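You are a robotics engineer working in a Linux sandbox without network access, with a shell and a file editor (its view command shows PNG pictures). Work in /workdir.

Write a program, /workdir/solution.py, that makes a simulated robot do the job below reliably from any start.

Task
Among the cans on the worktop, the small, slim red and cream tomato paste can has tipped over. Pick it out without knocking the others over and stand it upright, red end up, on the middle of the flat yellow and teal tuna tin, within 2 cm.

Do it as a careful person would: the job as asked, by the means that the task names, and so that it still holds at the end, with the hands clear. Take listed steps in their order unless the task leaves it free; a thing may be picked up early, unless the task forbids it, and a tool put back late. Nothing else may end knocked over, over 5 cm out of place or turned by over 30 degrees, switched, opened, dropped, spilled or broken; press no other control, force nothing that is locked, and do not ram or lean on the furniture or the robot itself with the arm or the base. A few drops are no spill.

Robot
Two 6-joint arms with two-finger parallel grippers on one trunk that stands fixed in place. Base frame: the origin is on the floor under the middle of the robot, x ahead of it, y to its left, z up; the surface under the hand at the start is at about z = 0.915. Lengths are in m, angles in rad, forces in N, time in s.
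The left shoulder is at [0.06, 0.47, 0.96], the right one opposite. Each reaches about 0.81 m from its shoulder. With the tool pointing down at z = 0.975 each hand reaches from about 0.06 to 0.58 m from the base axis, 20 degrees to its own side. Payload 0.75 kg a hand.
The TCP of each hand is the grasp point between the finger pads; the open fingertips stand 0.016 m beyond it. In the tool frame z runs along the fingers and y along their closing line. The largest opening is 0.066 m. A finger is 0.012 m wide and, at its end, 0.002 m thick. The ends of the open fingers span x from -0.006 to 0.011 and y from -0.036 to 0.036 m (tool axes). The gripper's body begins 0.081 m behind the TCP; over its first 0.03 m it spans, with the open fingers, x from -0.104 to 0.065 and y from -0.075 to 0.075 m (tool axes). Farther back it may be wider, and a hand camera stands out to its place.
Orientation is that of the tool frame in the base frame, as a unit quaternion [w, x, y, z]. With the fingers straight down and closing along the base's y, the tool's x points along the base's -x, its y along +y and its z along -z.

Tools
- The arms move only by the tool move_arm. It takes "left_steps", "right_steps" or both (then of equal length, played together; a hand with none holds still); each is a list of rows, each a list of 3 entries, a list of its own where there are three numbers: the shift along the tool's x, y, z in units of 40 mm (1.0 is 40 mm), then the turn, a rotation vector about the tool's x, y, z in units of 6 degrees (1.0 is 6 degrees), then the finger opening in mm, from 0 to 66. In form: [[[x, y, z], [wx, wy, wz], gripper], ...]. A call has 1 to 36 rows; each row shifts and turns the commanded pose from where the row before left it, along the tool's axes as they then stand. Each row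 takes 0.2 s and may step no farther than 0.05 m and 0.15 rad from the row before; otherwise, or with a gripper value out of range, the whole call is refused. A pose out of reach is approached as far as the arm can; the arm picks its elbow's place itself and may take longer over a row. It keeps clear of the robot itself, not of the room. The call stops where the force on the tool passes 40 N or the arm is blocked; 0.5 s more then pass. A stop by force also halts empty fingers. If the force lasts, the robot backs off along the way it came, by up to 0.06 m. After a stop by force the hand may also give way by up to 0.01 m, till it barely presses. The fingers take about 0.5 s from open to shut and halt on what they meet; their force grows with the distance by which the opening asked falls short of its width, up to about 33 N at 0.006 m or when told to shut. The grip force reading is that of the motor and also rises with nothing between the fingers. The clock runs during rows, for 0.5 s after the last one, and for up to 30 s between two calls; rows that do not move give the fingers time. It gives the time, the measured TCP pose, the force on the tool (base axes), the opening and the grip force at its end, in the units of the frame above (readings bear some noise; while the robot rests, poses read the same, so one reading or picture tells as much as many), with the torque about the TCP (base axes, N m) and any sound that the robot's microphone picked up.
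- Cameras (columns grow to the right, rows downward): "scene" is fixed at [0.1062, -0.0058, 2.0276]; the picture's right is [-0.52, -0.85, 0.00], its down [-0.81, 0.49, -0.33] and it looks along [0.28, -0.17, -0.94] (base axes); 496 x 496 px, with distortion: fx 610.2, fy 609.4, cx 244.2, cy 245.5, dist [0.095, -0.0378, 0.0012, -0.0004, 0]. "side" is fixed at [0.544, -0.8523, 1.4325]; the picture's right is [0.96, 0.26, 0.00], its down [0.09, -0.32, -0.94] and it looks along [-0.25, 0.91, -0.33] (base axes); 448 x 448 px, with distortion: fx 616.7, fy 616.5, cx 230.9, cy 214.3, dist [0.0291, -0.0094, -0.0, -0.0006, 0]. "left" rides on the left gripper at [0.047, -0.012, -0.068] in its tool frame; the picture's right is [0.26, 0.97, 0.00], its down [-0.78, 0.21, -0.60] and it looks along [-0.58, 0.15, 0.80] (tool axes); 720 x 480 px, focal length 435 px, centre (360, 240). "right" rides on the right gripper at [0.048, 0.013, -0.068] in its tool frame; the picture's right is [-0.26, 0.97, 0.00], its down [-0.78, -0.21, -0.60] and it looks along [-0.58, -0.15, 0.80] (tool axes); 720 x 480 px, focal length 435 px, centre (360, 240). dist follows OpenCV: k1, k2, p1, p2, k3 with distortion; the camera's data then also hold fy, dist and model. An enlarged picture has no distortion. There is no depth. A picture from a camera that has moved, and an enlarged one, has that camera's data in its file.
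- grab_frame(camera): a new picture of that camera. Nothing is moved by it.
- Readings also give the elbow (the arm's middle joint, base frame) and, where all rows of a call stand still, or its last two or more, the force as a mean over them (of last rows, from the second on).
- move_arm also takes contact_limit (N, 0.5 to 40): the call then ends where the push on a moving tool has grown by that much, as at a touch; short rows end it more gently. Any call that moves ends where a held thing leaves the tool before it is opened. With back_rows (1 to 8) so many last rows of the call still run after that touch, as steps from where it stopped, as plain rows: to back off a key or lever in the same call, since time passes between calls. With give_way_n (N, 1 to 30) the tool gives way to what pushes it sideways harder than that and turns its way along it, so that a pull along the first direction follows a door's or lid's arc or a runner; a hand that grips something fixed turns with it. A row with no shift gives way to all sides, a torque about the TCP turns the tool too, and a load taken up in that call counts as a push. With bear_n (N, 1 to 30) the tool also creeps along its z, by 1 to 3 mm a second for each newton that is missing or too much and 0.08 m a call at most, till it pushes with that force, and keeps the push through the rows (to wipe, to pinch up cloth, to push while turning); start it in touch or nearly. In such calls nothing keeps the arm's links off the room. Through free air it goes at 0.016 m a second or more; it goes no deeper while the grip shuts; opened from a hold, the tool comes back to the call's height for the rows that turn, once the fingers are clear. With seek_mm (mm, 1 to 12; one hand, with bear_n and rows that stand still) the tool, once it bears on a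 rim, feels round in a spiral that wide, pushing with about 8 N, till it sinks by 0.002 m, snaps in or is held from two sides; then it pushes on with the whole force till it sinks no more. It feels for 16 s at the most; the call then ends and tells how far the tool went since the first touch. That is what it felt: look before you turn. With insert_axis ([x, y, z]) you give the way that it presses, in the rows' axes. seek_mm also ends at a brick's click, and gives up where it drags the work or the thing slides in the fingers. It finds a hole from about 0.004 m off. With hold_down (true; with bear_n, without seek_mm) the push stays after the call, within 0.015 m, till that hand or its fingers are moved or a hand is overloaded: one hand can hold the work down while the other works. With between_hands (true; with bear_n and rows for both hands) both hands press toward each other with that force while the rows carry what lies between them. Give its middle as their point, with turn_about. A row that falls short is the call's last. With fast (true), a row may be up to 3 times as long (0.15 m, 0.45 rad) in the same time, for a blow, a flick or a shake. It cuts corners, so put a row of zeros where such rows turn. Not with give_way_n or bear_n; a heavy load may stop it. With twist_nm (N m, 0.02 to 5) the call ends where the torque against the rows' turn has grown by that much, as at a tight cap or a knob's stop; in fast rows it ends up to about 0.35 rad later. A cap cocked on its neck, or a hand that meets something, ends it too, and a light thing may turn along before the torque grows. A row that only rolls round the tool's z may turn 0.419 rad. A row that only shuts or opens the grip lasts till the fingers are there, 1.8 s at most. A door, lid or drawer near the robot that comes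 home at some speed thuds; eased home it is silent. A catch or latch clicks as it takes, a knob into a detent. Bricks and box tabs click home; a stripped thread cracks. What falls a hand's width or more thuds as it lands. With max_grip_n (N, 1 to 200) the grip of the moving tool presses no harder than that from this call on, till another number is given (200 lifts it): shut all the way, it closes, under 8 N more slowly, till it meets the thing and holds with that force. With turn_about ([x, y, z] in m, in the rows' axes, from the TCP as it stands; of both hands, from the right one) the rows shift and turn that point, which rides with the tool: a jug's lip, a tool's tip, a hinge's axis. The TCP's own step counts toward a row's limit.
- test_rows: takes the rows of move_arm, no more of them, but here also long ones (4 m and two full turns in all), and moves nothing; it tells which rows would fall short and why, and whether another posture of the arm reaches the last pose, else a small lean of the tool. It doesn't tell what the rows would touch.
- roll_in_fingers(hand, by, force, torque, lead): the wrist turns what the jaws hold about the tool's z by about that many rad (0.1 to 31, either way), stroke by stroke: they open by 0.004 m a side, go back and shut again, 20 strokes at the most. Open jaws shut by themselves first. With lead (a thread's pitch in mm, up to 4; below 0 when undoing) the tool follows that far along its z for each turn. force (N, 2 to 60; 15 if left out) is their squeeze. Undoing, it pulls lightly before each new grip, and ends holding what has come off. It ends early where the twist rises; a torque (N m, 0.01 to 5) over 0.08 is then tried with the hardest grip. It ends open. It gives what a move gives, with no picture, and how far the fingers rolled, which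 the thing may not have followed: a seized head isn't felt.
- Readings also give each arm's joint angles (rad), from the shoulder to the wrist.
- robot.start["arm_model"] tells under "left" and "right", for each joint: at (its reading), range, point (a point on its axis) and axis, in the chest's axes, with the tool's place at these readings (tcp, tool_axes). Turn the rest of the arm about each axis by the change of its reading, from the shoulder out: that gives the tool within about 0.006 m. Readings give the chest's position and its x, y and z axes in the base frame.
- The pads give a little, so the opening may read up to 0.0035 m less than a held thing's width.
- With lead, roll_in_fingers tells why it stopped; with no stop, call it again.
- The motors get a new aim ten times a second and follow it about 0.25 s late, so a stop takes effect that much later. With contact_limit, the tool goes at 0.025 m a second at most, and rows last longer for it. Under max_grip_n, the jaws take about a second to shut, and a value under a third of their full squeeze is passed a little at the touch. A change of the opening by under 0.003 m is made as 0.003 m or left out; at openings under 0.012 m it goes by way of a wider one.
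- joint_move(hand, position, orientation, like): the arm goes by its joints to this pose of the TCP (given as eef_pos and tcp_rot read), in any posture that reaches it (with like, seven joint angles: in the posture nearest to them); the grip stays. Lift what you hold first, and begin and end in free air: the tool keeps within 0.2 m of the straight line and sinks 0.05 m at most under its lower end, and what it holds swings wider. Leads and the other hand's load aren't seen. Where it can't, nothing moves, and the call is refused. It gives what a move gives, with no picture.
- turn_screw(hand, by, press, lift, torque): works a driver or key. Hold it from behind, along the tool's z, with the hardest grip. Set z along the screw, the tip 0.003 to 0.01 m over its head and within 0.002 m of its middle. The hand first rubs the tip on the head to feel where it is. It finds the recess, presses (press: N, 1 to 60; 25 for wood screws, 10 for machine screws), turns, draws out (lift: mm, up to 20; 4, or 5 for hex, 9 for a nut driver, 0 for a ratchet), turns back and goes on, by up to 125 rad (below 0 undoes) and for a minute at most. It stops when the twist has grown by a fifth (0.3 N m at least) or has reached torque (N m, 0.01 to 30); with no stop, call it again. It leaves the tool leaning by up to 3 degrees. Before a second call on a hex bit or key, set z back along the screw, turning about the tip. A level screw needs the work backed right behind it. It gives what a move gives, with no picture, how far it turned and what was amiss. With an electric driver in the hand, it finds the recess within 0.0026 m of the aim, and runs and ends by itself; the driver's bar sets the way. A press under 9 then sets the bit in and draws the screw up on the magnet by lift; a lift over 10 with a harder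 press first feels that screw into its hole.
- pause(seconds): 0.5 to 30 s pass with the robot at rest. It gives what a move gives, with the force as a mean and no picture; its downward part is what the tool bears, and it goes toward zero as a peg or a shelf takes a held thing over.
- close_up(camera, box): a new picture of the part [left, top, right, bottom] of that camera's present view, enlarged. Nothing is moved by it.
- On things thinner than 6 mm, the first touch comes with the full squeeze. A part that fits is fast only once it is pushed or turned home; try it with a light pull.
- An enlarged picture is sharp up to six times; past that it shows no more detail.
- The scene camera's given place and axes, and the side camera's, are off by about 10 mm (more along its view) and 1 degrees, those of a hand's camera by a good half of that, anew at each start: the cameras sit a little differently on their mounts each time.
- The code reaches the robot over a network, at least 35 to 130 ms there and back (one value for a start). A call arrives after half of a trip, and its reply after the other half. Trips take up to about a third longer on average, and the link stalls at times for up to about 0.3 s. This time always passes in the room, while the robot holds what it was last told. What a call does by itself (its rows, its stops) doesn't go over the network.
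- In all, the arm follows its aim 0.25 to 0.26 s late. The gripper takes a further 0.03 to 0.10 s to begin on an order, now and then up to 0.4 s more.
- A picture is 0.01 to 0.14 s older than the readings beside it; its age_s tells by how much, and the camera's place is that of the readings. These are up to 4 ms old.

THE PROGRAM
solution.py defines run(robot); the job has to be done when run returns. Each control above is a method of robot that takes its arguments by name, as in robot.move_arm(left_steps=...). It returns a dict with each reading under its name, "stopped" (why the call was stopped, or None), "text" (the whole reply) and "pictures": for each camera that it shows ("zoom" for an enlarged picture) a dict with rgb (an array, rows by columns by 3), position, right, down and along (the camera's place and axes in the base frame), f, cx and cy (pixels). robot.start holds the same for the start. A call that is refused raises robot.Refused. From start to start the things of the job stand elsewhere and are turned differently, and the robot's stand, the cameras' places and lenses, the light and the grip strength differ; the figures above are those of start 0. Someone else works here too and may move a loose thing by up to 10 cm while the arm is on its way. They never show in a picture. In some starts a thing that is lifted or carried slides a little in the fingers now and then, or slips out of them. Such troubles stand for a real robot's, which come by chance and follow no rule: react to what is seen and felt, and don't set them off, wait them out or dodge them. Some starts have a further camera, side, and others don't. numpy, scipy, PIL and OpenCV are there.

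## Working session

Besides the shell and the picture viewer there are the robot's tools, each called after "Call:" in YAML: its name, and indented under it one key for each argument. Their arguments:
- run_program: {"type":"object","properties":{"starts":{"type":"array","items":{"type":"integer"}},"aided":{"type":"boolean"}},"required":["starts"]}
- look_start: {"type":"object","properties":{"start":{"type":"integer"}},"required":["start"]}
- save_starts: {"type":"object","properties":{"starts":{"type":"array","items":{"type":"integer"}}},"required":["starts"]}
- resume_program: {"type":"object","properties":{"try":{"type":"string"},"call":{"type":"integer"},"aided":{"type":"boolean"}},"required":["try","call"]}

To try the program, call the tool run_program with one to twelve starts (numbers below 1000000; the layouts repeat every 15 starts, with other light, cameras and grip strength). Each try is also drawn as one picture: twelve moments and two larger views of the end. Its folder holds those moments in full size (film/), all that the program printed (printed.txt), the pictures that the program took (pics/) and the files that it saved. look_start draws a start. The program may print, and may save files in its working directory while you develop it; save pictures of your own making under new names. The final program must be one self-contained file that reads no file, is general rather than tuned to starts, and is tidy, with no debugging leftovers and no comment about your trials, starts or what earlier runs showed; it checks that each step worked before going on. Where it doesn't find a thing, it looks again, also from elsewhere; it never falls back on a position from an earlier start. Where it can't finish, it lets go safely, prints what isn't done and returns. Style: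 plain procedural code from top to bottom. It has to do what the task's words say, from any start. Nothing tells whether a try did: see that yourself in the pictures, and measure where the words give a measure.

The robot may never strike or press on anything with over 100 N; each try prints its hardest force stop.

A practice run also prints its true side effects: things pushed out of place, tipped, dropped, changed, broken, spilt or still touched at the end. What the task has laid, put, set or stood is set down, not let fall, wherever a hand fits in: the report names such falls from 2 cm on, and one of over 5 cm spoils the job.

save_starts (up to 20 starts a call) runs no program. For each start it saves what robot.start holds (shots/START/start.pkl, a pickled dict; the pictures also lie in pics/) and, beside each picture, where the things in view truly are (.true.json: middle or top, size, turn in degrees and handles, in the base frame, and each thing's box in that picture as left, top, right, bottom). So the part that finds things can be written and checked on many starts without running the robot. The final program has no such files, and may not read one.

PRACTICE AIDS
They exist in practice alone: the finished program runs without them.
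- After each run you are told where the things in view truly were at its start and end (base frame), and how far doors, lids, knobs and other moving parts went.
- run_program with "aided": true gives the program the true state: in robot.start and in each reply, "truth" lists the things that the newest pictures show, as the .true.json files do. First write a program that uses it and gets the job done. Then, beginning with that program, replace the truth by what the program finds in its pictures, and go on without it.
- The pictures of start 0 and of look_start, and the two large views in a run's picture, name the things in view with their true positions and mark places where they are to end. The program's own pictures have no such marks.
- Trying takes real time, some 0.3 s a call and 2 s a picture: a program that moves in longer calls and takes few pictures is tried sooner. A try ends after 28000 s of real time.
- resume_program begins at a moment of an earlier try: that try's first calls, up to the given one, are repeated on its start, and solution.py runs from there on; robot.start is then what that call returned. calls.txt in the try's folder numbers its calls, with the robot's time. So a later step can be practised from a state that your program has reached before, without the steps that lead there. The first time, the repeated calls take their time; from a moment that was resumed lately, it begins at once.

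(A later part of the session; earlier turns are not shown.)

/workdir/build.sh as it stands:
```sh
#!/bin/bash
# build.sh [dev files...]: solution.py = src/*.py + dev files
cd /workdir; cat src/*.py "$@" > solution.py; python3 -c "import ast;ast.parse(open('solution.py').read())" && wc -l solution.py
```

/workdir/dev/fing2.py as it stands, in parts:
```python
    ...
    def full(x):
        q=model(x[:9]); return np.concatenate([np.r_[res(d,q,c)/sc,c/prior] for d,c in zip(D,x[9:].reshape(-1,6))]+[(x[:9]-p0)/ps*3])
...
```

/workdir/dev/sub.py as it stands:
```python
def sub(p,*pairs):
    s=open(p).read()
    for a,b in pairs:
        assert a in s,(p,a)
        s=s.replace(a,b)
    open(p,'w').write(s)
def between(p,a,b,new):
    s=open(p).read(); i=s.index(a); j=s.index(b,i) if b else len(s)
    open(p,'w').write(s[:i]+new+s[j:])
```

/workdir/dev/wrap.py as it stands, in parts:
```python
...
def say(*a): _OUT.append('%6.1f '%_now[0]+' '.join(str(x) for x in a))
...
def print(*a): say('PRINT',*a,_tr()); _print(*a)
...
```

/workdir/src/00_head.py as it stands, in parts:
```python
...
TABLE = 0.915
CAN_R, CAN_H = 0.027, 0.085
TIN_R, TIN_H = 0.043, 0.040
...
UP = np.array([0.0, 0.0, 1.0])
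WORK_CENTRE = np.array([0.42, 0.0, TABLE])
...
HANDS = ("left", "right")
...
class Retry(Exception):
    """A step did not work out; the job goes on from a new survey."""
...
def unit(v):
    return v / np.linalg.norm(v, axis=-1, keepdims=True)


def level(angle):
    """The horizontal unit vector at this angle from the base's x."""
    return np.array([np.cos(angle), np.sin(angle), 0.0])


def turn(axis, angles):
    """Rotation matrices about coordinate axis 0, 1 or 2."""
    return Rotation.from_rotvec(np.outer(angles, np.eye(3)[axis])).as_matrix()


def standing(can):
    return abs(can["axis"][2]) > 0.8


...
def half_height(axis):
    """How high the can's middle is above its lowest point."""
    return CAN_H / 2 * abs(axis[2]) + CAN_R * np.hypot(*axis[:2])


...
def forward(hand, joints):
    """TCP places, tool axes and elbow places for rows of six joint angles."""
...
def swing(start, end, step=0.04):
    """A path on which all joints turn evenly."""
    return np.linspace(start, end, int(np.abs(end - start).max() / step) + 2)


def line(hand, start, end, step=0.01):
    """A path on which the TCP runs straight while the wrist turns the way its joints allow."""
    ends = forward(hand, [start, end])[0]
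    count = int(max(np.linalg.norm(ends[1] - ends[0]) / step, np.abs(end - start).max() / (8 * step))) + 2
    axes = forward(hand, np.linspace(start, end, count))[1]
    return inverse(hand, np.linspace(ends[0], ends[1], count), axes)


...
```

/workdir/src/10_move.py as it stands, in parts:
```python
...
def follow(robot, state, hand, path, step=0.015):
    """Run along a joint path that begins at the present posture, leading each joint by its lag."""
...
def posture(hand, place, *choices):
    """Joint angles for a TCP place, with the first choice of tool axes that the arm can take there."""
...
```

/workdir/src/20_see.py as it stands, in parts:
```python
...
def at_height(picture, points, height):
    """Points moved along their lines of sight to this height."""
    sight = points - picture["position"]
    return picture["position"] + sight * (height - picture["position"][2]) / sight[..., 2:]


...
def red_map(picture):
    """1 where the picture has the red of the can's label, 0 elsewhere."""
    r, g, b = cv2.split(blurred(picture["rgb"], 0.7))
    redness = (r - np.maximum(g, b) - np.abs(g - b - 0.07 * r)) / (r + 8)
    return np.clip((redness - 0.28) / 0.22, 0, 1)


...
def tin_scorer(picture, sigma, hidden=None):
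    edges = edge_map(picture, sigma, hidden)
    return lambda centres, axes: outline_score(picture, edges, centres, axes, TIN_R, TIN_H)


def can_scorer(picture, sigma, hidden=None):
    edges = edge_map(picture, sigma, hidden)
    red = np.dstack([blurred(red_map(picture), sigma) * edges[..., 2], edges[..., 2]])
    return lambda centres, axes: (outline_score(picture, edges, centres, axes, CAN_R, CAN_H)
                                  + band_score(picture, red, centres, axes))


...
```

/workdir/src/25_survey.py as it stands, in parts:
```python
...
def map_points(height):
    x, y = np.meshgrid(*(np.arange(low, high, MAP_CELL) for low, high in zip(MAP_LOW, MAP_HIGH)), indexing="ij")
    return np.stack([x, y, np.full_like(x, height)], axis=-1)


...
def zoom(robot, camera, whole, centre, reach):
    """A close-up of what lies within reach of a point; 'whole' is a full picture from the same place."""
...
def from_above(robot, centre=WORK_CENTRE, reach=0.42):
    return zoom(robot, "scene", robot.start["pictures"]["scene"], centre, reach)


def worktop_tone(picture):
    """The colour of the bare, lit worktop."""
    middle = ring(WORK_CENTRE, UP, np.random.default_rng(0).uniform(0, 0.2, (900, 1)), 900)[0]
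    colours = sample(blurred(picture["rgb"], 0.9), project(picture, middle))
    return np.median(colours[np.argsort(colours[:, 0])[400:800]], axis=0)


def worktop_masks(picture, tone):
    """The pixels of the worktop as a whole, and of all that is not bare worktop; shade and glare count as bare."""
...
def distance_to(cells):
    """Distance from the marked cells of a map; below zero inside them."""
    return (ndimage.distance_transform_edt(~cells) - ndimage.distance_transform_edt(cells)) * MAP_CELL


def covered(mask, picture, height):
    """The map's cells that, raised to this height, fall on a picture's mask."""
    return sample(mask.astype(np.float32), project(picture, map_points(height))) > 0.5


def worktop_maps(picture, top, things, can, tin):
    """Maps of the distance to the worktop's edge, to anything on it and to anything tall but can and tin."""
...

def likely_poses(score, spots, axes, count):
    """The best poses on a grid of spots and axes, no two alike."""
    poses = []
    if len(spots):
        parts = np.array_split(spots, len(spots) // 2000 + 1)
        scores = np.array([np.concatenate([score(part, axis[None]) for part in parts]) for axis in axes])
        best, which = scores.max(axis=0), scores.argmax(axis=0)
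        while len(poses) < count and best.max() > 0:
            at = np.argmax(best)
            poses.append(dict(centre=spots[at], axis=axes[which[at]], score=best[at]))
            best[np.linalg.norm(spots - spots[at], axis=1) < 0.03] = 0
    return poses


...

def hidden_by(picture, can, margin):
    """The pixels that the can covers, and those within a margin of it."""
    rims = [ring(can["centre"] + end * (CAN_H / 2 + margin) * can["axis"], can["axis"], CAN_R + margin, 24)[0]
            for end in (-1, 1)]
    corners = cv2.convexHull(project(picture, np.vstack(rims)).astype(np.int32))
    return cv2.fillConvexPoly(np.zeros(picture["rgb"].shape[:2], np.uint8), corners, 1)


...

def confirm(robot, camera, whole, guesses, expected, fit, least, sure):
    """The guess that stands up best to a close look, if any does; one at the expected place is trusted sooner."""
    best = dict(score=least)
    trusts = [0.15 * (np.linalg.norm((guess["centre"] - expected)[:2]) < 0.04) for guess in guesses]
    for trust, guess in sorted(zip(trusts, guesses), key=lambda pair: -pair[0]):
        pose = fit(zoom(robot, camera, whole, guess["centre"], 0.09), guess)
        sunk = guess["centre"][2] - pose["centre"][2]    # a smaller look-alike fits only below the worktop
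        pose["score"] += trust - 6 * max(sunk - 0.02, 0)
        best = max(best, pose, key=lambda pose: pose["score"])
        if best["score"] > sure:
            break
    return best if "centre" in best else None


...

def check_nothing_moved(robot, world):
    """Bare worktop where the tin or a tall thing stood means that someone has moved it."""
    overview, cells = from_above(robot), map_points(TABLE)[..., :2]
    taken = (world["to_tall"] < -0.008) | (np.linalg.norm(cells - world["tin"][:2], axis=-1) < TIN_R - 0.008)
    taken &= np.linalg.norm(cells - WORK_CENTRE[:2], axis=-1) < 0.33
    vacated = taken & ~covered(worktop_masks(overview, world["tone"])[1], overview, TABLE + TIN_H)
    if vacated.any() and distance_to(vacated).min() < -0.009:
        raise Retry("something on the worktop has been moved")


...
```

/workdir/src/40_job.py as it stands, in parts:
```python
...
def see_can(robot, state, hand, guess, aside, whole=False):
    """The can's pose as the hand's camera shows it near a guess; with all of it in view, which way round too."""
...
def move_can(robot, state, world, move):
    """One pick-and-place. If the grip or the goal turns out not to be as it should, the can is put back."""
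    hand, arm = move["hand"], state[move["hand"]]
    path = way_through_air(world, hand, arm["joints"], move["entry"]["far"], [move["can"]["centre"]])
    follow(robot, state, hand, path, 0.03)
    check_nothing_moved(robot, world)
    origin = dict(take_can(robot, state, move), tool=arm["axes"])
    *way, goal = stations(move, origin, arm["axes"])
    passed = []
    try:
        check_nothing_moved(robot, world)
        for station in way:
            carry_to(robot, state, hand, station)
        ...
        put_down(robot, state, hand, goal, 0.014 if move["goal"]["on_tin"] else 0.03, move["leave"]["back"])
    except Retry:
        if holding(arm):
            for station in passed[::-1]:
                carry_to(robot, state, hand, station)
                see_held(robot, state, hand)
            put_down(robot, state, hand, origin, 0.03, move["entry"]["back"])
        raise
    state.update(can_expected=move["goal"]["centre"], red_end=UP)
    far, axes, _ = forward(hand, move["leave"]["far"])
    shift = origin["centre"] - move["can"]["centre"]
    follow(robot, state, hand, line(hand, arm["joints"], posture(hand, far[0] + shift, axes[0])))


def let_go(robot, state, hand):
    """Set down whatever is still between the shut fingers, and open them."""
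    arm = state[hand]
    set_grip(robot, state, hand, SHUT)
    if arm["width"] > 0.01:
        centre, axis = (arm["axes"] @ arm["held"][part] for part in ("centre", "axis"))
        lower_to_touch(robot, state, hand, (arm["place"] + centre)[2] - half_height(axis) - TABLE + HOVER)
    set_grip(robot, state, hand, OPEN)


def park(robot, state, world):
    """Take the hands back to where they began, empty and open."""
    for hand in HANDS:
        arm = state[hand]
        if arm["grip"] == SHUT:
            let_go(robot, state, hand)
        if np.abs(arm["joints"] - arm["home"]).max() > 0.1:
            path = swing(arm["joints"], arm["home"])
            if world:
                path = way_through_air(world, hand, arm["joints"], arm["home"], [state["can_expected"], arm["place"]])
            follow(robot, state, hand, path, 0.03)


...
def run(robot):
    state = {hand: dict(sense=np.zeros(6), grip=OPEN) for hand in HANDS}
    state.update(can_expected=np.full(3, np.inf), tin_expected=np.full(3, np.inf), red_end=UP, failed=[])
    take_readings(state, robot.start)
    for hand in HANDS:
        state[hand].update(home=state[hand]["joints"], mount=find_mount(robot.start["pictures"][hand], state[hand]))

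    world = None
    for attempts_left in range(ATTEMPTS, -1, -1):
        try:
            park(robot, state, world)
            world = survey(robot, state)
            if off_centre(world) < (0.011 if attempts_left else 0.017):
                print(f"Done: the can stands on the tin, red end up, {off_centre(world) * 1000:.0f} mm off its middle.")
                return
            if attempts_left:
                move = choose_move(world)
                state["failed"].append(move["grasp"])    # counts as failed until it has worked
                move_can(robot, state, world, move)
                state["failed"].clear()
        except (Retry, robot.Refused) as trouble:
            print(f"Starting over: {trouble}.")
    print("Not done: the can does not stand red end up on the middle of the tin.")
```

View /workdir/pics/m.png

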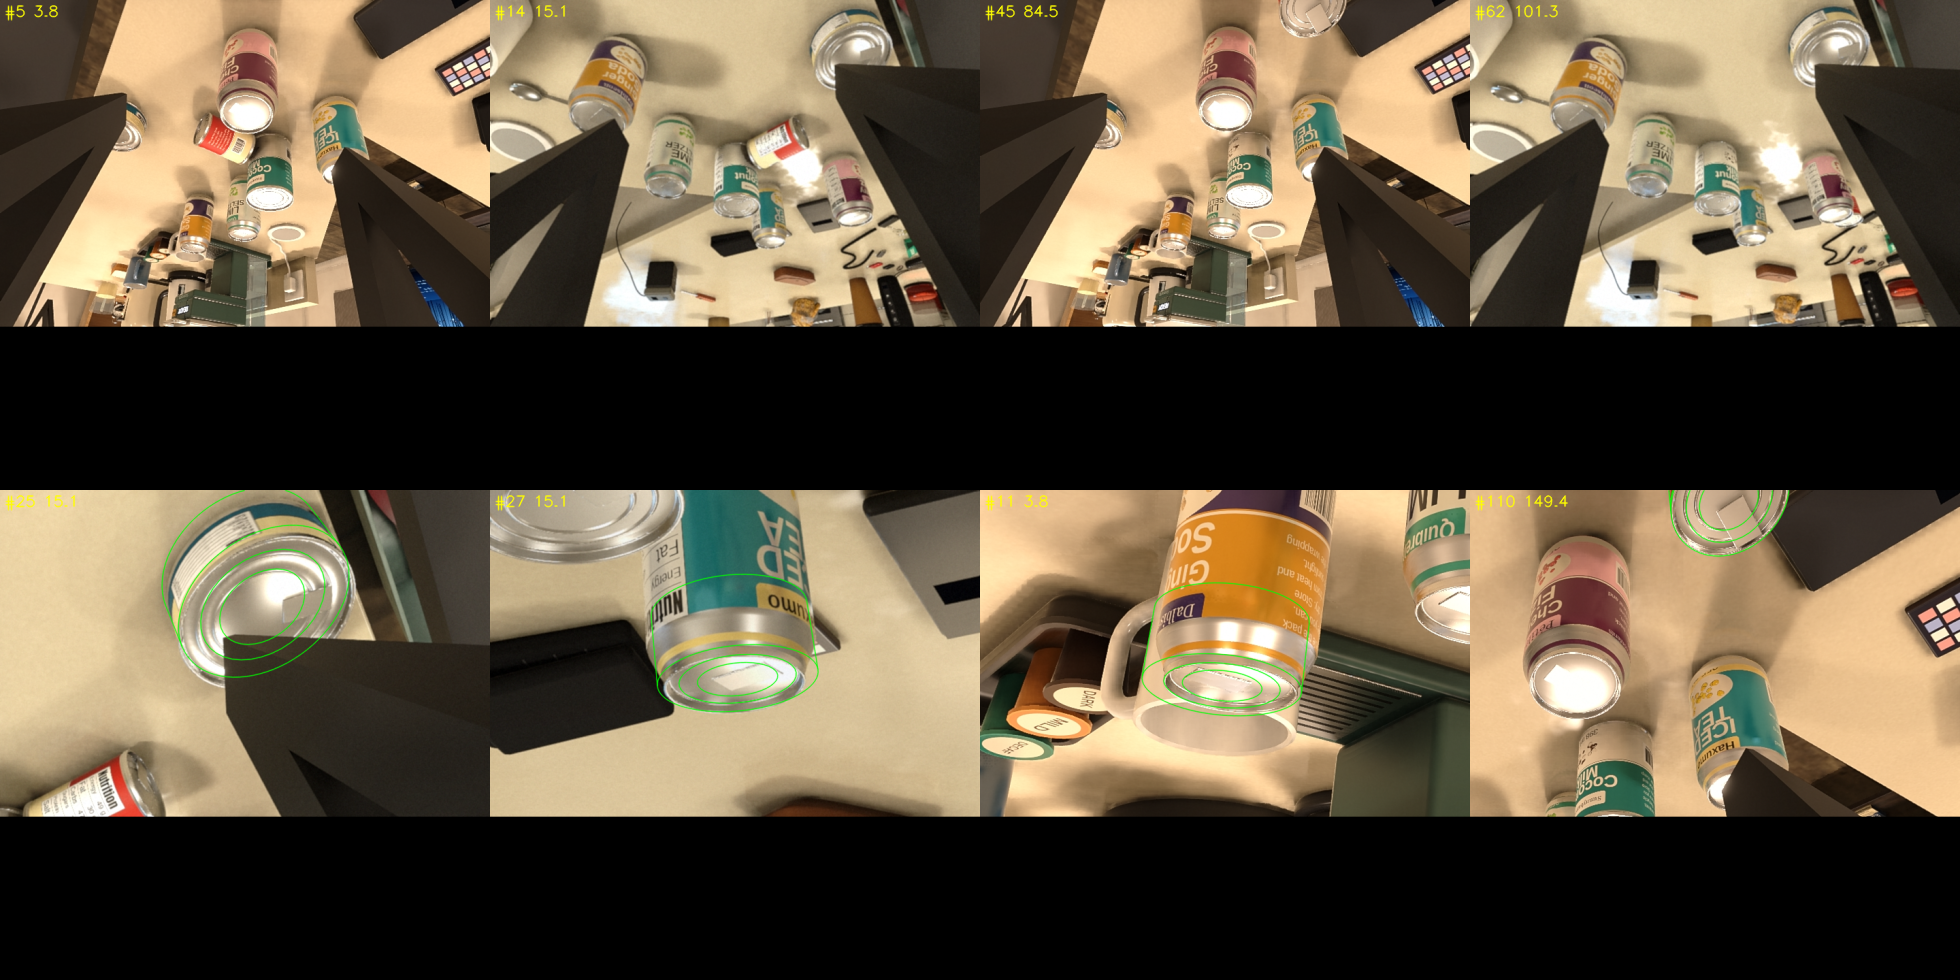

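```bash
cd /workdir && python3 - <<'EOF'
exec(open('dev/sub.py').read())
p='src/25_survey.py'
between(p,'def likely_poses(','def hidden_by(','''def trust(hints, centres):
    """What is added to the score of poses near places where the thing has just been seen."""
    return sum(weight * (np.linalg.norm((centres - place)[..., :2], axis=-1) < 0.05) for place, weight in hints)


def likely_poses(score, spots, axes, count, hints=()):
    """The best poses on a grid of spots and axes, no two alike: one for each hint, and so many more."""
    if not len(spots):
        return []
    parts = np.array_split(spots, len(spots) // 2000 + 1)
    scores = np.array([np.concatenate([score(part, axis[None]) for part in parts]) for axis in axes])
    best, which, poses = scores.max(axis=0), scores.argmax(axis=0), []
    for allowed in [trust([hint], spots) > 0 for hint in hints] + [True] * count:
        at = np.argmax(best * allowed)
        if np.max(best * allowed) > 0:
            poses.append(dict(centre=spots[at], axis=axes[which[at]], score=best[at]))
            best[np.linalg.norm(spots - spots[at], axis=1) < 0.03] = 0
    return poses


def likely_cans(picture, worktop, hints):
    score = can_scorer(picture, 1.2)
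    near_red = distance_to(covered(red_map(picture), picture, TABLE + CAN_R)) < 0.02
    upright = map_points(TABLE + CAN_H / 2)[::2, ::2][worktop[::2, ::2]]
    lying = map_points(TABLE + CAN_R)[::2, ::2][(worktop & near_red)[::2, ::2]]
    return (likely_poses(score, upright, [UP], 7, hints)
            + likely_poses(score, lying, [level(angle) for angle in np.radians(np.arange(0, 360, 15))], 2))


def likely_tins(picture, worktop, hints, can):
    spots = map_points(TABLE + TIN_H / 2)[::2, ::2][worktop[::2, ::2]]
    return likely_poses(tin_scorer(picture, 1.2, hidden_by(picture, can, 0.002)), spots, [UP], 6, hints)


''')
between(p,'def confirm(','def check_nothing_moved(','''def best_match(robot, camera, whole, guesses, hints, fit, sure):
    """The guess that stands up best to a close look, refined."""
    best = dict(centre=np.zeros(3), axis=UP, score=0.0)
    for guess in sorted(guesses, key=lambda guess: -guess["score"] - trust(hints, guess["centre"])):
        pose = fit(zoom(robot, camera, whole, guess["centre"], 0.09), guess)
        sunk = guess["centre"][2] - pose["centre"][2]    # a smaller look-alike fits only below the worktop
        pose["score"] += trust(hints, guess["centre"]) - 6 * max(sunk - 0.02, 0)
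        best = max(best, pose, key=lambda pose: pose["score"])
        if best["score"] > sure:
            break
    return best


def find_can_and_tin(robot, camera, whole, picture, worktop, can_hints=(), tin_hints=()):
    """The best matches for can and tin in a picture, which is a part of the camera's whole view."""
    can = best_match(robot, camera, whole, likely_cans(picture, worktop, can_hints), can_hints, fit_can, 1.35)
    tins = likely_tins(picture, worktop, tin_hints, can)
    return can, best_match(robot, camera, whole, tins, tin_hints, partial(fit_tin, can=can), 0.95)


def look_from(robot, state, camera, worktop):
    """Search with the side camera, or with a hand's camera from high above the things."""
    if camera not in HANDS:
        whole = robot.start["pictures"][camera]
        return find_can_and_tin(robot, camera, whole, zoom(robot, camera, whole, WORK_CENTRE, 0.35), worktop)
    arm = state[camera]
    place = arm["place"] * [1, 0.6, 1] + 0.06 * UP
    sight = unit(WORK_CENTRE - place)
    side = unit(np.cross(UP, sight))
    axes = np.column_stack([np.cross(side, sight), side, sight]) @ turn(1, [0.5])[0]
    follow(robot, state, camera, swing(arm["joints"], posture(camera, place, axes)), 0.03)
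    picture = robot.grab_frame(camera=camera)["pictures"][camera]
    found = find_can_and_tin(robot, camera, picture, picture, worktop)
    follow(robot, state, camera, swing(arm["joints"], arm["home"]), 0.03)
    return found


def at_rest(picture, can, tin, red_end):
    """The can's pose and the middle of the tin's lid, each brought to the height at which it has to rest.

    Little of a standing can's label shows from above, so the hand cameras' word on its red end holds.
    """
    lid = at_height(picture, tin["centre"] + tin["axis"] * TIN_H / 2, TABLE + TIN_H)
    axis = red_end if standing(can) else unit(can["axis"] * [1, 1, abs(can["axis"][2]) > 0.25])
    rise = half_height(axis)
    on_tin = np.linalg.norm(at_height(picture, can["centre"], lid[2] + rise)[:2] - lid[:2]) < TIN_R
    centre = at_height(picture, can["centre"], (lid[2] if on_tin else TABLE) + rise)
    return dict(centre=centre, axis=axis, on_tin=on_tin), lid


def survey(robot, state):
    """Where can, tin and everything else are now, as the overhead camera shows them.

    If it is not sure of can or tin, the other cameras in turn look for them and give it hints.
    """
    can_hints, tin_hints = [(state["can_at"], state["can_trust"])], [(state["tin_at"], 0.15)]
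    for helper in [name for name in ("side", *HANDS) if name in robot.start["pictures"]] + [None]:
        overview = from_above(robot)
        tone = worktop_tone(overview)
        top, things = worktop_masks(overview, tone)
        worktop = distance_to(covered(top, overview, TABLE)) < 0.02
        can, tin = find_can_and_tin(robot, "scene", robot.start["pictures"]["scene"], overview, worktop,
                                    can_hints, tin_hints)
        if can["score"] > 0.9 and tin["score"] > 0.6:
            can, tin = at_rest(overview, can, tin, state["red_end"])
            state.update(can_at=can["centre"], tin_at=tin)
            maps = worktop_maps(overview, top, things, can, tin)
            return dict(maps, can=can, tin=tin, tone=tone, failed=state["failed"])
        if helper:
            for pose, hints, least in zip(look_from(robot, state, helper, worktop), (can_hints, tin_hints), (1.15, 0.8)):
                if pose["score"] > least:
                    hints.append((pose["centre"], 0.35))
    raise Retry("the can and the tin are not both to be seen")


''')
p='src/40_job.py'
between(p,'''    state.update(can_expected=move["goal"]["centre"], red_end=UP)''','def let_go(','''    state.update(can_at=move["goal"]["centre"], red_end=UP)
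    far, axes, _ = forward(hand, move["leave"]["far"])
    shift = origin["centre"] - move["can"]["centre"]
    follow(robot, state, hand, line(hand, arm["joints"], posture(hand, far[0] + shift, axes[0])))
    see_can(robot, state, hand, goal, 0.015, whole=True)
    state["can_trust"] = 0.35


''')
sub(p,('state["can_expected"]','state["can_at"]'),
('''    state.update(can_expected=np.full(3, np.inf), tin_expected=np.full(3, np.inf), red_end=UP, failed=[])''',
 '''    state.update(can_at=np.full(3, np.inf), can_trust=0.0, tin_at=np.full(3, np.inf), red_end=UP, failed=[])'''),
('''    hand, arm = move["hand"], state[move["hand"]]
    path =''','''    hand, arm = move["hand"], state[move["hand"]]
    state["can_trust"] = 0.0
    path ='''))
EOF
grep -n "expected" src/*.py; python3 - <<'EOF'
import pickle,numpy as np
for i in range(40):
    s=pickle.load(open(f'/workdir/shots/{i}/start.pkl','rb')); p=s['pictures']['scene']['position']
    if 0.27<p[0]<0.52: print(i,np.round(p,2),end='; ')
EOF
cat > dev/handlook.py <<'EOF'


# ======== dev: no side camera, and the overhead camera is less sure
_fct=find_can_and_tin
def find_can_and_tin(robot,camera,*a):
    can,tin=_fct(robot,camera,*a)
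    if camera=='scene': can['score']=min(can['score']-trust(a[3],can['centre']),0.6)+trust(a[3][1:],can['centre'])
    say('PRINT look',camera,'%.2f'%can['score'],can['centre'].round(3),'%.2f'%tin['score'],tin['centre'].round(3)); return can,tin
ATTEMPTS=5
_run2=run
def run(robot):
    robot.start['pictures'].pop('side',None); _run2(robot)
EOF
./build.sh dev/wrap.py dev/handlook.py
```

```text
4 [0.3  0.1  2.06]; 6 [0.49 0.03 2.04]; 17 [ 0.34 -0.02  2.06]; 20 [ 0.49 -0.12  2.03]; 33 [ 0.35 -0.13  2.05]; 38 [0.37 0.14 2.05]; 1182 solution.py
```

Call:
run_program:
  starts: [17,26,30]
  aided: true

```text
start 17: the program ran to its end; ended at 188 s after 177 calls; force stops 0; side effects: none; picture: runs/019_start17/film.png
truly, at the start (base frame, m): tomato paste can middle [0.43, 0.056, 0.942], turned -90.0 degrees; tuna can middle [0.317, -0.191, 0.935], turned 46.0 degrees; buckle middle [0.375, 0.505, 0.92], turned -60.0 degrees; steel key middle [0.378, 0.582, 0.916], turned to -0.0 degrees (shut -70.0, open 70.0); brass key middle [0.342, 0.604, 0.916], turned to -0.0 degrees (shut -70.0, open 70.0); house keys middle [0.37, 0.61, 0.916], turned -100.0 degrees; gum pack flap middle [0.361, 0.697, 0.939], turned to -0.0 degrees (shut 0.0, open 150.0); dark coffee pod middle [0.539, -0.458, 0.939], turned -73.0 degrees; mild coffee pod middle [0.538, -0.514, 0.939], turned -102.0 degrees; phone middle [0.5, 0.37, 0.92], turned -12.0 degrees; cherry fizz can middle [0.38, 0.2, 0.976], turned -90.0 degrees; decaf coffee pod middle [0.536, -0.57, 0.939], turned -96.0 degrees; coffee pod tray middle [0.54, -0.52, 0.926], turned -90.0 degrees; gum pack middle [0.361, 0.715, 0.932], turned -98.0 degrees; white mug middle [0.551, -0.336, 0.961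], turned -120.0 degrees; lanyard middle [0.521, 0.676, 0.92]
truly, at the end (base frame, m): tomato paste can middle [0.319, -0.183, 0.997], turned 58.0 degrees; tuna can middle [0.317, -0.191, 0.935], turned 46.0 degrees; coffee maker brew button middle [0.609, -0.484, 1.111], slid to -0.0 (shut 0.0, open 0.002); dark coffee pod middle [0.539, -0.458, 0.939], turned -73.0 degrees; mild coffee pod middle [0.538, -0.514, 0.939], turned -102.0 degrees; phone middle [0.5, 0.37, 0.92], turned -12.0 degrees; decaf coffee pod middle [0.536, -0.57, 0.939], turned -96.0 degrees; cherry fizz can middle [0.38, 0.2, 0.976], turned -90.0 degrees; coffee pod tray middle [0.54, -0.52, 0.926], turned -90.0 degrees; white mug middle [0.551, -0.336, 0.961], turned -120.0 degrees; coffee maker lid middle [0.679, -0.44, 1.141], turned to -0.0 degrees (shut 0.0, open 85.0); ginger soda can middle [0.51, -0.19, 0.976], turned -90.0 degrees; blue mug middle [0.539, -0.713, 0.961], turned 110.0 degrees; iced tea can middle [0.54, 0.19, 0.976], turned -90.0 degrees; color swatch case middle [0.628, 0.365, 0.918], turned -98.0 degrees; coffee maker middle [0.738, -0.44, 1.024], turned -90.0 degrees
truly, parts that move: steel key turns from -70 (shut) to 70 (open) degrees: -0 at the start, -0 to -0 on the way, -0 at the end; brass key turns from -70 (shut) to 70 (open) degrees: -0 at the start, -0 to -0 on the way, -0 at the end; gum pack flap turns from 0 (shut) to 150 (open) degrees: -0 at the start, -0 to -0 on the way, -0 at the end; coffee maker brew button slides from 0 (shut) to 2 (open) mm: -0 at the start, -0 to -0 on the way, -0 at the end; coffee maker lid turns from 0 (shut) to 85 (open) degrees: -0 at the start, -0 to -0 on the way, -0 at the end
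Done: the can stands on the tin, red end up, 8 mm off its middle.

start 26: the program ran to its end; ended at 301 s after 291 calls; force stops 0; side effects: none; picture: runs/019_start26/film.png
truly, at the start (base frame, m): tomato paste can middle [0.43, 0.006, 0.942], turned -90.0 degrees; tuna can middle [0.277, -0.079, 0.935], turned -107.0 degrees; buckle middle [0.375, 0.455, 0.92], turned -60.0 degrees; brass key middle [0.342, 0.554, 0.916], turned to -0.0 degrees (shut -70.0, open 70.0); steel key middle [0.378, 0.532, 0.916], turned to -0.0 degrees (shut -70.0, open 70.0); house keys middle [0.37, 0.56, 0.916], turned -100.0 degrees; gum pack flap middle [0.361, 0.647, 0.939], turned to -0.0 degrees (shut 0.0, open 150.0); gum pack middle [0.361, 0.665, 0.932], turned -98.0 degrees; dark coffee pod middle [0.539, -0.508, 0.939], turned -73.0 degrees; mild coffee pod middle [0.538, -0.564, 0.939], turned -102.0 degrees; white mug middle [0.551, -0.386, 0.961], turned -120.0 degrees; phone middle [0.5, 0.32, 0.92], turned -12.0 degrees; coffee pod tray middle [0.54, -0.57, 0.926], turned -90.0 degrees; decaf coffee pod middle [0.536, -0.62, 0.939], turned -96.0 degrees; ginger soda can middle [0.51, -0.24, 0.976], turned -90.0 degrees; lanyard middle [0.521, 0.626, 0.92]
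truly, at the end (base frame, m): tomato paste can middle [0.276, -0.08, 0.997], turned 59.0 degrees; tuna can middle [0.277, -0.079, 0.935], turned -107.0 degrees; buckle middle [0.375, 0.455, 0.92], turned -60.0 degrees; brass key middle [0.342, 0.554, 0.916], turned to -0.0 degrees (shut -70.0, open 70.0); steel key middle [0.378, 0.532, 0.916], turned to -0.0 degrees (shut -70.0, open 70.0); house keys middle [0.37, 0.56, 0.916], turned -100.0 degrees; coffee maker brew button middle [0.609, -0.534, 1.111], slid to -0.0 (shut 0.0, open 0.002); dark coffee pod middle [0.539, -0.508, 0.939], turned -73.0 degrees; mild coffee pod middle [0.538, -0.564, 0.939], turned -102.0 degrees; white mug middle [0.551, -0.386, 0.961], turned -120.0 degrees; phone middle [0.5, 0.32, 0.92], turned -12.0 degrees; coffee pod tray middle [0.54, -0.57, 0.926], turned -90.0 degrees; decaf coffee pod middle [0.536, -0.62, 0.939], turned -96.0 degrees; lanyard middle [0.521, 0.626, 0.92]; ginger soda can middle [0.51, -0.24, 0.976], turned -90.0 degrees; cherry fizz can middle [0.38, 0.15, 0.976], turned -90.0 degrees
truly, parts that move: brass key turns from -70 (shut) to 70 (open) degrees: -0 at the start, -0 to -0 on the way, -0 at the end; steel key turns from -70 (shut) to 70 (open) degrees: -0 at the start, -0 to -0 on the way, -0 at the end; gum pack flap turns from 0 (shut) to 150 (open) degrees: -0 at the start, -0 to -0 on the way, -0 at the end; coffee maker lid turns from 0 (shut) to 85 (open) degrees: -0 at the start, -0 to -0 on the way, -0 at the end; coffee maker brew button slides from 0 (shut) to 2 (open) mm: -0 at the start, -0 to -0 on the way, -0 at the end; bar top drawer slides from 0 (shut) to 210 (open) mm: 0 at the start, 0 to 0 on the way, 0 at the end
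Starting over: the can and the tin are not both to be seen.
Starting over: the can and the tin are not both to be seen.
Starting over: the can and the tin are not both to be seen.
Starting over: the can and the tin are not both to be seen.
Not done: the can does not stand red end up on the middle of the tin.

start 30: the program ran to its end; ended at 272 s after 239 calls; force stops 0; side effects: none; picture: runs/019_start30/film.png
truly, at the start (base frame, m): tomato paste can middle [0.48, 0.006, 0.942], turned -90.0 degrees; tuna can middle [0.464, -0.099, 0.935], turned 79.0 degrees; buckle middle [0.425, 0.455, 0.92], turned -60.0 degrees; brass key middle [0.392, 0.554, 0.916], turned to -0.0 degrees (shut -70.0, open 70.0); steel key middle [0.428, 0.532, 0.916], turned to -0.0 degrees (shut -70.0, open 70.0); house keys middle [0.42, 0.56, 0.916], turned -100.0 degrees; gum pack flap middle [0.411, 0.647, 0.939], turned to -0.0 degrees (shut 0.0, open 150.0); gum pack middle [0.411, 0.665, 0.932], turned -98.0 degrees; dark coffee pod middle [0.589, -0.508, 0.939], turned -73.0 degrees; mild coffee pod middle [0.588, -0.564, 0.939], turned -102.0 degrees; phone middle [0.55, 0.32, 0.92], turned -12.0 degrees; memory stick middle [0.507, 0.67, 0.919], turned -125.0 degrees; white mug middle [0.601, -0.386, 0.961], turned -120.0 degrees; cherry fizz can middle [0.43, 0.15, 0.976], turned -90.0 degrees; coffee pod tray middle [0.59, -0.57, 0.926], turned -90.0 degrees; decaf coffee pod middle [0.586, -0.62, 0.939], turned -96.0 degrees
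truly, at the end (base frame, m): tomato paste can middle [0.464, -0.1, 0.997], turned 56.0 degrees; tuna can middle [0.464, -0.099, 0.935], turned 79.0 degrees; buckle middle [0.425, 0.455, 0.92], turned -60.0 degrees; brass key middle [0.392, 0.554, 0.916], turned to -0.0 degrees (shut -70.0, open 70.0); steel key middle [0.428, 0.532, 0.916], turned to -0.0 degrees (shut -70.0, open 70.0); gum pack flap middle [0.411, 0.647, 0.939], turned to -0.0 degrees (shut 0.0, open 150.0); gum pack middle [0.411, 0.665, 0.932], turned -98.0 degrees; dark coffee pod middle [0.589, -0.508, 0.939], turned -73.0 degrees; coffee maker brew button middle [0.659, -0.534, 1.111], slid to -0.0 (shut 0.0, open 0.002); mild coffee pod middle [0.588, -0.564, 0.939], turned -102.0 degrees; phone middle [0.55, 0.32, 0.92], turned -12.0 degrees; memory stick middle [0.507, 0.67, 0.919], turned -125.0 degrees; white mug middle [0.601, -0.386, 0.961], turned -120.0 degrees; cherry fizz can middle [0.43, 0.15, 0.976], turned -90.0 degrees; decaf coffee pod middle [0.586, -0.62, 0.939], turned -96.0 degrees; coffee pod tray middle [0.59, -0.57, 0.926], turned -90.0 degrees
truly, parts that move: brass key turns from -70 (shut) to 70 (open) degrees: -0 at the start, -0 to -0 on the way, -0 at the end; steel key turns from -70 (shut) to 70 (open) degrees: -0 at the start, -0 to -0 on the way, -0 at the end; gum pack flap turns from 0 (shut) to 150 (open) degrees: -0 at the start, -0 to -0 on the way, -0 at the end; coffee maker lid turns from 0 (shut) to 85 (open) degrees: -0 at the start, -0 to -0 on the way, -0 at the end; coffee maker brew button slides from 0 (shut) to 2 (open) mm: -0 at the start, -0 to -0 on the way, -0 at the end; wallet flap turns from 0 (shut) to 170 (open) degrees: -0 at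 the start, -0 to -0 on the way, -0 at the end
Starting over: the can is not where it was.
Starting over: something on the worktop has been moved.
Done: the can stands on the tin, red end up, 2 mm off its middle.
```

```bash
cd /workdir; for s in 17 26 30; do echo == $s; grep -E "SURVEY|PRINT|NONE|MOVE" runs/019_start$s/out.txt | sed -E 's/ tin \[[^]]*\]$//; s/ off inf//; s/ lift .*//; s/ +/ /g' | cut -c1-150 | head -24; done
```

```text
== 17
 0.0 PRINT look scene 0.60 [0.423 0.063 0.93 ] 0.72 [ 0.312 -0.183 0.925]
 8.4 PRINT look left 1.81 [0.434 0.065 0.948] 0.96 [ 0.329 -0.189 0.943]
 15.0 PRINT look scene 0.95 [0.423 0.063 0.93 ] 1.07 [ 0.312 -0.183 0.924]
 15.0 SURVEY [0.4219 0.062 0.942 ] [-1. -0.01 0. ] tin [ 0.3125 -0.1807 0.955 ] TRUE [0.43, 0.056, 0.942] tilt 90
 15.0 MOVE left al 0.008 dp 0.003 end 1 lean 32 from v0 to -24 goal [ 0.375 -0.05 0.9575]
 75.9 PRINT look scene 0.60 [ 0.371 -0.045 0.965] 0.87 [ 0.312 -0.182 0.928]
 90.2 PRINT look left 1.35 [ 0.386 -0.047 0.965] 0.94 [ 0.329 -0.188 0.944]
 98.2 PRINT look scene 0.95 [ 0.371 -0.045 0.965] 1.22 [ 0.312 -0.182 0.929]
 98.2 SURVEY [ 0.3714 -0.0447 0.9575] [0. 0. 1.] tin [ 0.3124 -0.1803 0.955 ] TRUE [0.379, -0.053, 0.957] tilt 0
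 98.2 MOVE right al 0.008 dp 0.003 end 1.0 lean 45 from 19 to 19 goal [ 0.3124 -0.1803 0.9975]
 144.9 PRINT look scene 0.60 [ 0.313 -0.176 0.988] 0.79 [ 0.31 -0.189 0.886]
 152.7 PRINT look left 1.04 [ 0.335 -0.371 0.924] 0.75 [ 0.334 -0.215 0.927]
 167.9 PRINT look scene 0.60 [ 0.313 -0.176 0.987] 0.79 [ 0.31 -0.189 0.887]
 175.3 PRINT look right 1.50 [ 0.338 -0.184 0.994] 0.61 [0.628 0.138 0.943]
 183.3 PRINT look scene 0.95 [ 0.313 -0.176 0.988] 0.78 [ 0.31 -0.189 0.886]
 183.3 SURVEY [ 0.3137 -0.1741 0.9975] [0. 0. 1.] tin [ 0.3112 -0.182 0.955 ] off 0.008338604737254137 TRUE [0.319, -0.183, 0.997] tilt 0
 183.3 PRINT Done: the can stands on the tin, red end up, 8 mm off its middle. TRUE [0.319, -0.183, 0.997] tilt 0
== 26
 0.0 PRINT look scene 0.60 [0.428 0.017 0.95 ] 1.03 [ 0.274 -0.068 0.941]
 6.2 PRINT look left 1.63 [0.437 0.016 0.941] 0.58 [ 0.617 -0.069 0.922]
 14.6 PRINT look scene 0.95 [0.428 0.017 0.95 ] 1.03 [ 0.274 -0.067 0.942]
 14.6 SURVEY [0.4312 0.0159 0.942 ] [-1. -0. 0.] tin [ 0.2758 -0.0688 0.955 ] TRUE [0.43, 0.006, 0.942] tilt 90
 14.6 MOVE left al 0.008 dp 0.003 end 1 lean 32 from v0 to -19 goal [0.4 0. 0.9575]
 68.3 PRINT look scene 0.60 [0.392 0.008 0.971] 1.18 [ 0.274 -0.067 0.942]
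 74.1 PRINT look left 1.34 [0.403 0.006 0.959] 0.62 [ 0.617 -0.417 0.932]
 89.2 PRINT look scene 0.95 [0.392 0.008 0.971] 1.18 [ 0.274 -0.067 0.942]
 89.2 SURVEY [0.3964 0.0065 0.9575] [0. 0. 1.] tin [ 0.2758 -0.0687 0.955 ] TRUE [0.396, -0.004, 0.957] tilt 0
 89.2 MOVE left al 0.008 dp 0.003 end 1.0 lean 45 from -4 to -4 goal [ 0.2758 -0.0687 0.9975]
 136.3 PRINT look scene 0.60 [ 0.274 -0.07 1.002] 1.17 [ 0.278 -0.07 0.92 ]
 141.9 PRINT look left 0.99 [0.36 0.189 1.028] 0.61 [ 0.619 -0.421 0.929]
 156.1 PRINT look scene 0.60 [ 0.274 -0.07 1.002] 1.17 [ 0.278 -0.07 0.92 ]
 161.6 PRINT look right 0.67 [ 0.261 -0.069 0.938] 0.68 [0.621 0.326 0.936]
 174.6 PRINT look scene 0.60 [ 0.273 -0.069 1.002] 1.17 [ 0.279 -0.07 0.92 ]
 174.6 PRINT Starting over: the can and the tin are not both to be seen. TRUE [0.276, -0.08, 0.997] tilt 0
 174.6 PRINT look scene 0.60 [ 0.274 -0.07 1.002] 1.17 [ 0.278 -0.07 0.922]
 182.7 PRINT look left 0.98 [0.359 0.189 1.028] 0.57 [ 0.617 -0.413 0.932]
 196.7 PRINT look scene 0.60 [ 0.274 -0.07 1.001] 1.18 [ 0.278 -0.069 0.924]
 202.1 PRINT look right 0.65 [ 0.261 -0.068 0.936] 0.68 [0.621 0.323 0.937]
 216.3 PRINT look scene 0.60 [ 0.274 -0.07 1.001] 1.17 [ 0.278 -0.07 0.92 ]
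 216.3 PRINT Starting over: the can and the tin are not both to be seen. TRUE [0.276, -0.08, 0.997] tilt 0
 216.3 PRINT look scene 0.60 [ 0.274 -0.07 1.001] 1.17 [ 0.278 -0.07 0.921]
 224.5 PRINT look left 0.99 [0.36 0.188 1.027] 0.57 [ 0.617 -0.415 0.933]
== 30
 0.0 PRINT look scene 0.60 [0.471 0.004 0.961] 0.96 [ 0.452 -0.103 0.937]
 6.2 PRINT look left 1.66 [0.5 0.038 0.911] 0.77 [ 0.635 -0.008 0.934]
 14.5 PRINT look scene 0.95 [0.471 0.004 0.961] 0.96 [ 0.452 -0.103 0.938]
 14.5 SURVEY [0.4683 0.0021 0.942 ] [-1. 0. 0.] tin [ 0.4519 -0.1033 0.955 ] TRUE [0.48, 0.006, 0.942] tilt 90
 14.5 MOVE left al 0.008 dp 0.003 end 1 lean 32 from v10 to -1 goal [0.425 0.025 0.9575]
 69.2 PRINT look scene 0.60 [0.43 0.034 0.977] 1.12 [ 0.452 -0.103 0.937]
 75.1 PRINT look left 1.25 [0.456 0.067 0.93 ] 0.76 [ 0.636 -0.009 0.931]
 90.0 PRINT look scene 0.95 [0.43 0.034 0.974] 1.12 [ 0.452 -0.103 0.936]
 90.0 SURVEY [0.4264 0.0322 0.9575] [0. 0. 1.] tin [ 0.4521 -0.1033 0.955 ] TRUE [0.438, 0.035, 0.957] tilt 0
 90.0 MOVE right al 0.008 dp 0.003 end 1.0 lean 45 from 19 to 19 goal [ 0.4521 -0.1033 0.9975]
 100.5 #50 near NONE
 100.5 PRINT Starting over: the can is not where it was. TRUE [0.376, 0.058, 0.957] tilt 0
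 107.3 PRINT look scene 0.60 [0.233 0.322 0.937] 1.11 [ 0.452 -0.103 0.936]
 118.9 PRINT look left 1.27 [0.395 0.091 0.933] 0.73 [ 0.637 -0.009 0.933]
 133.8 PRINT look scene 0.95 [0.369 0.057 0.971] 1.11 [ 0.452 -0.104 0.935]
 133.8 SURVEY [0.3651 0.0562 0.9575] [0. 0. 1.] tin [ 0.452 -0.1035 0.955 ] TRUE [0.377, 0.059, 0.957] tilt 0
 133.8 MOVE right al 0.008 dp 0.003 end 1.0 lean 45 from 25 to 25 goal [ 0.452 -0.1035 0.9975]
 170.8 PRINT Starting over: something on the worktop has been moved. TRUE [0.375, 0.06, 0.957] tilt 0
 176.0 PRINT look scene 0.60 [0.366 0.058 0.966] 1.12 [ 0.452 -0.104 0.935]
 187.2 PRINT look left 1.26 [0.394 0.092 0.932] 0.69 [ 0.638 -0.01 0.931]
 201.2 PRINT look scene 0.95 [0.367 0.058 0.967] 1.12 [ 0.452 -0.103 0.936]
 201.2 SURVEY [0.364 0.0575 0.9575] [0. 0. 1.] tin [ 0.4521 -0.1033 0.955 ] TRUE [0.375, 0.06, 0.957] tilt 0
 201.2 MOVE right al 0.008 dp 0.003 end 1.0 lean 45 from 25 to 25 goal [ 0.4521 -0.1033 0.9975]
 250.2 PRINT look scene 0.60 [ 0.453 -0.102 1.003] 1.10 [ 0.45 -0.105 0.923]
```

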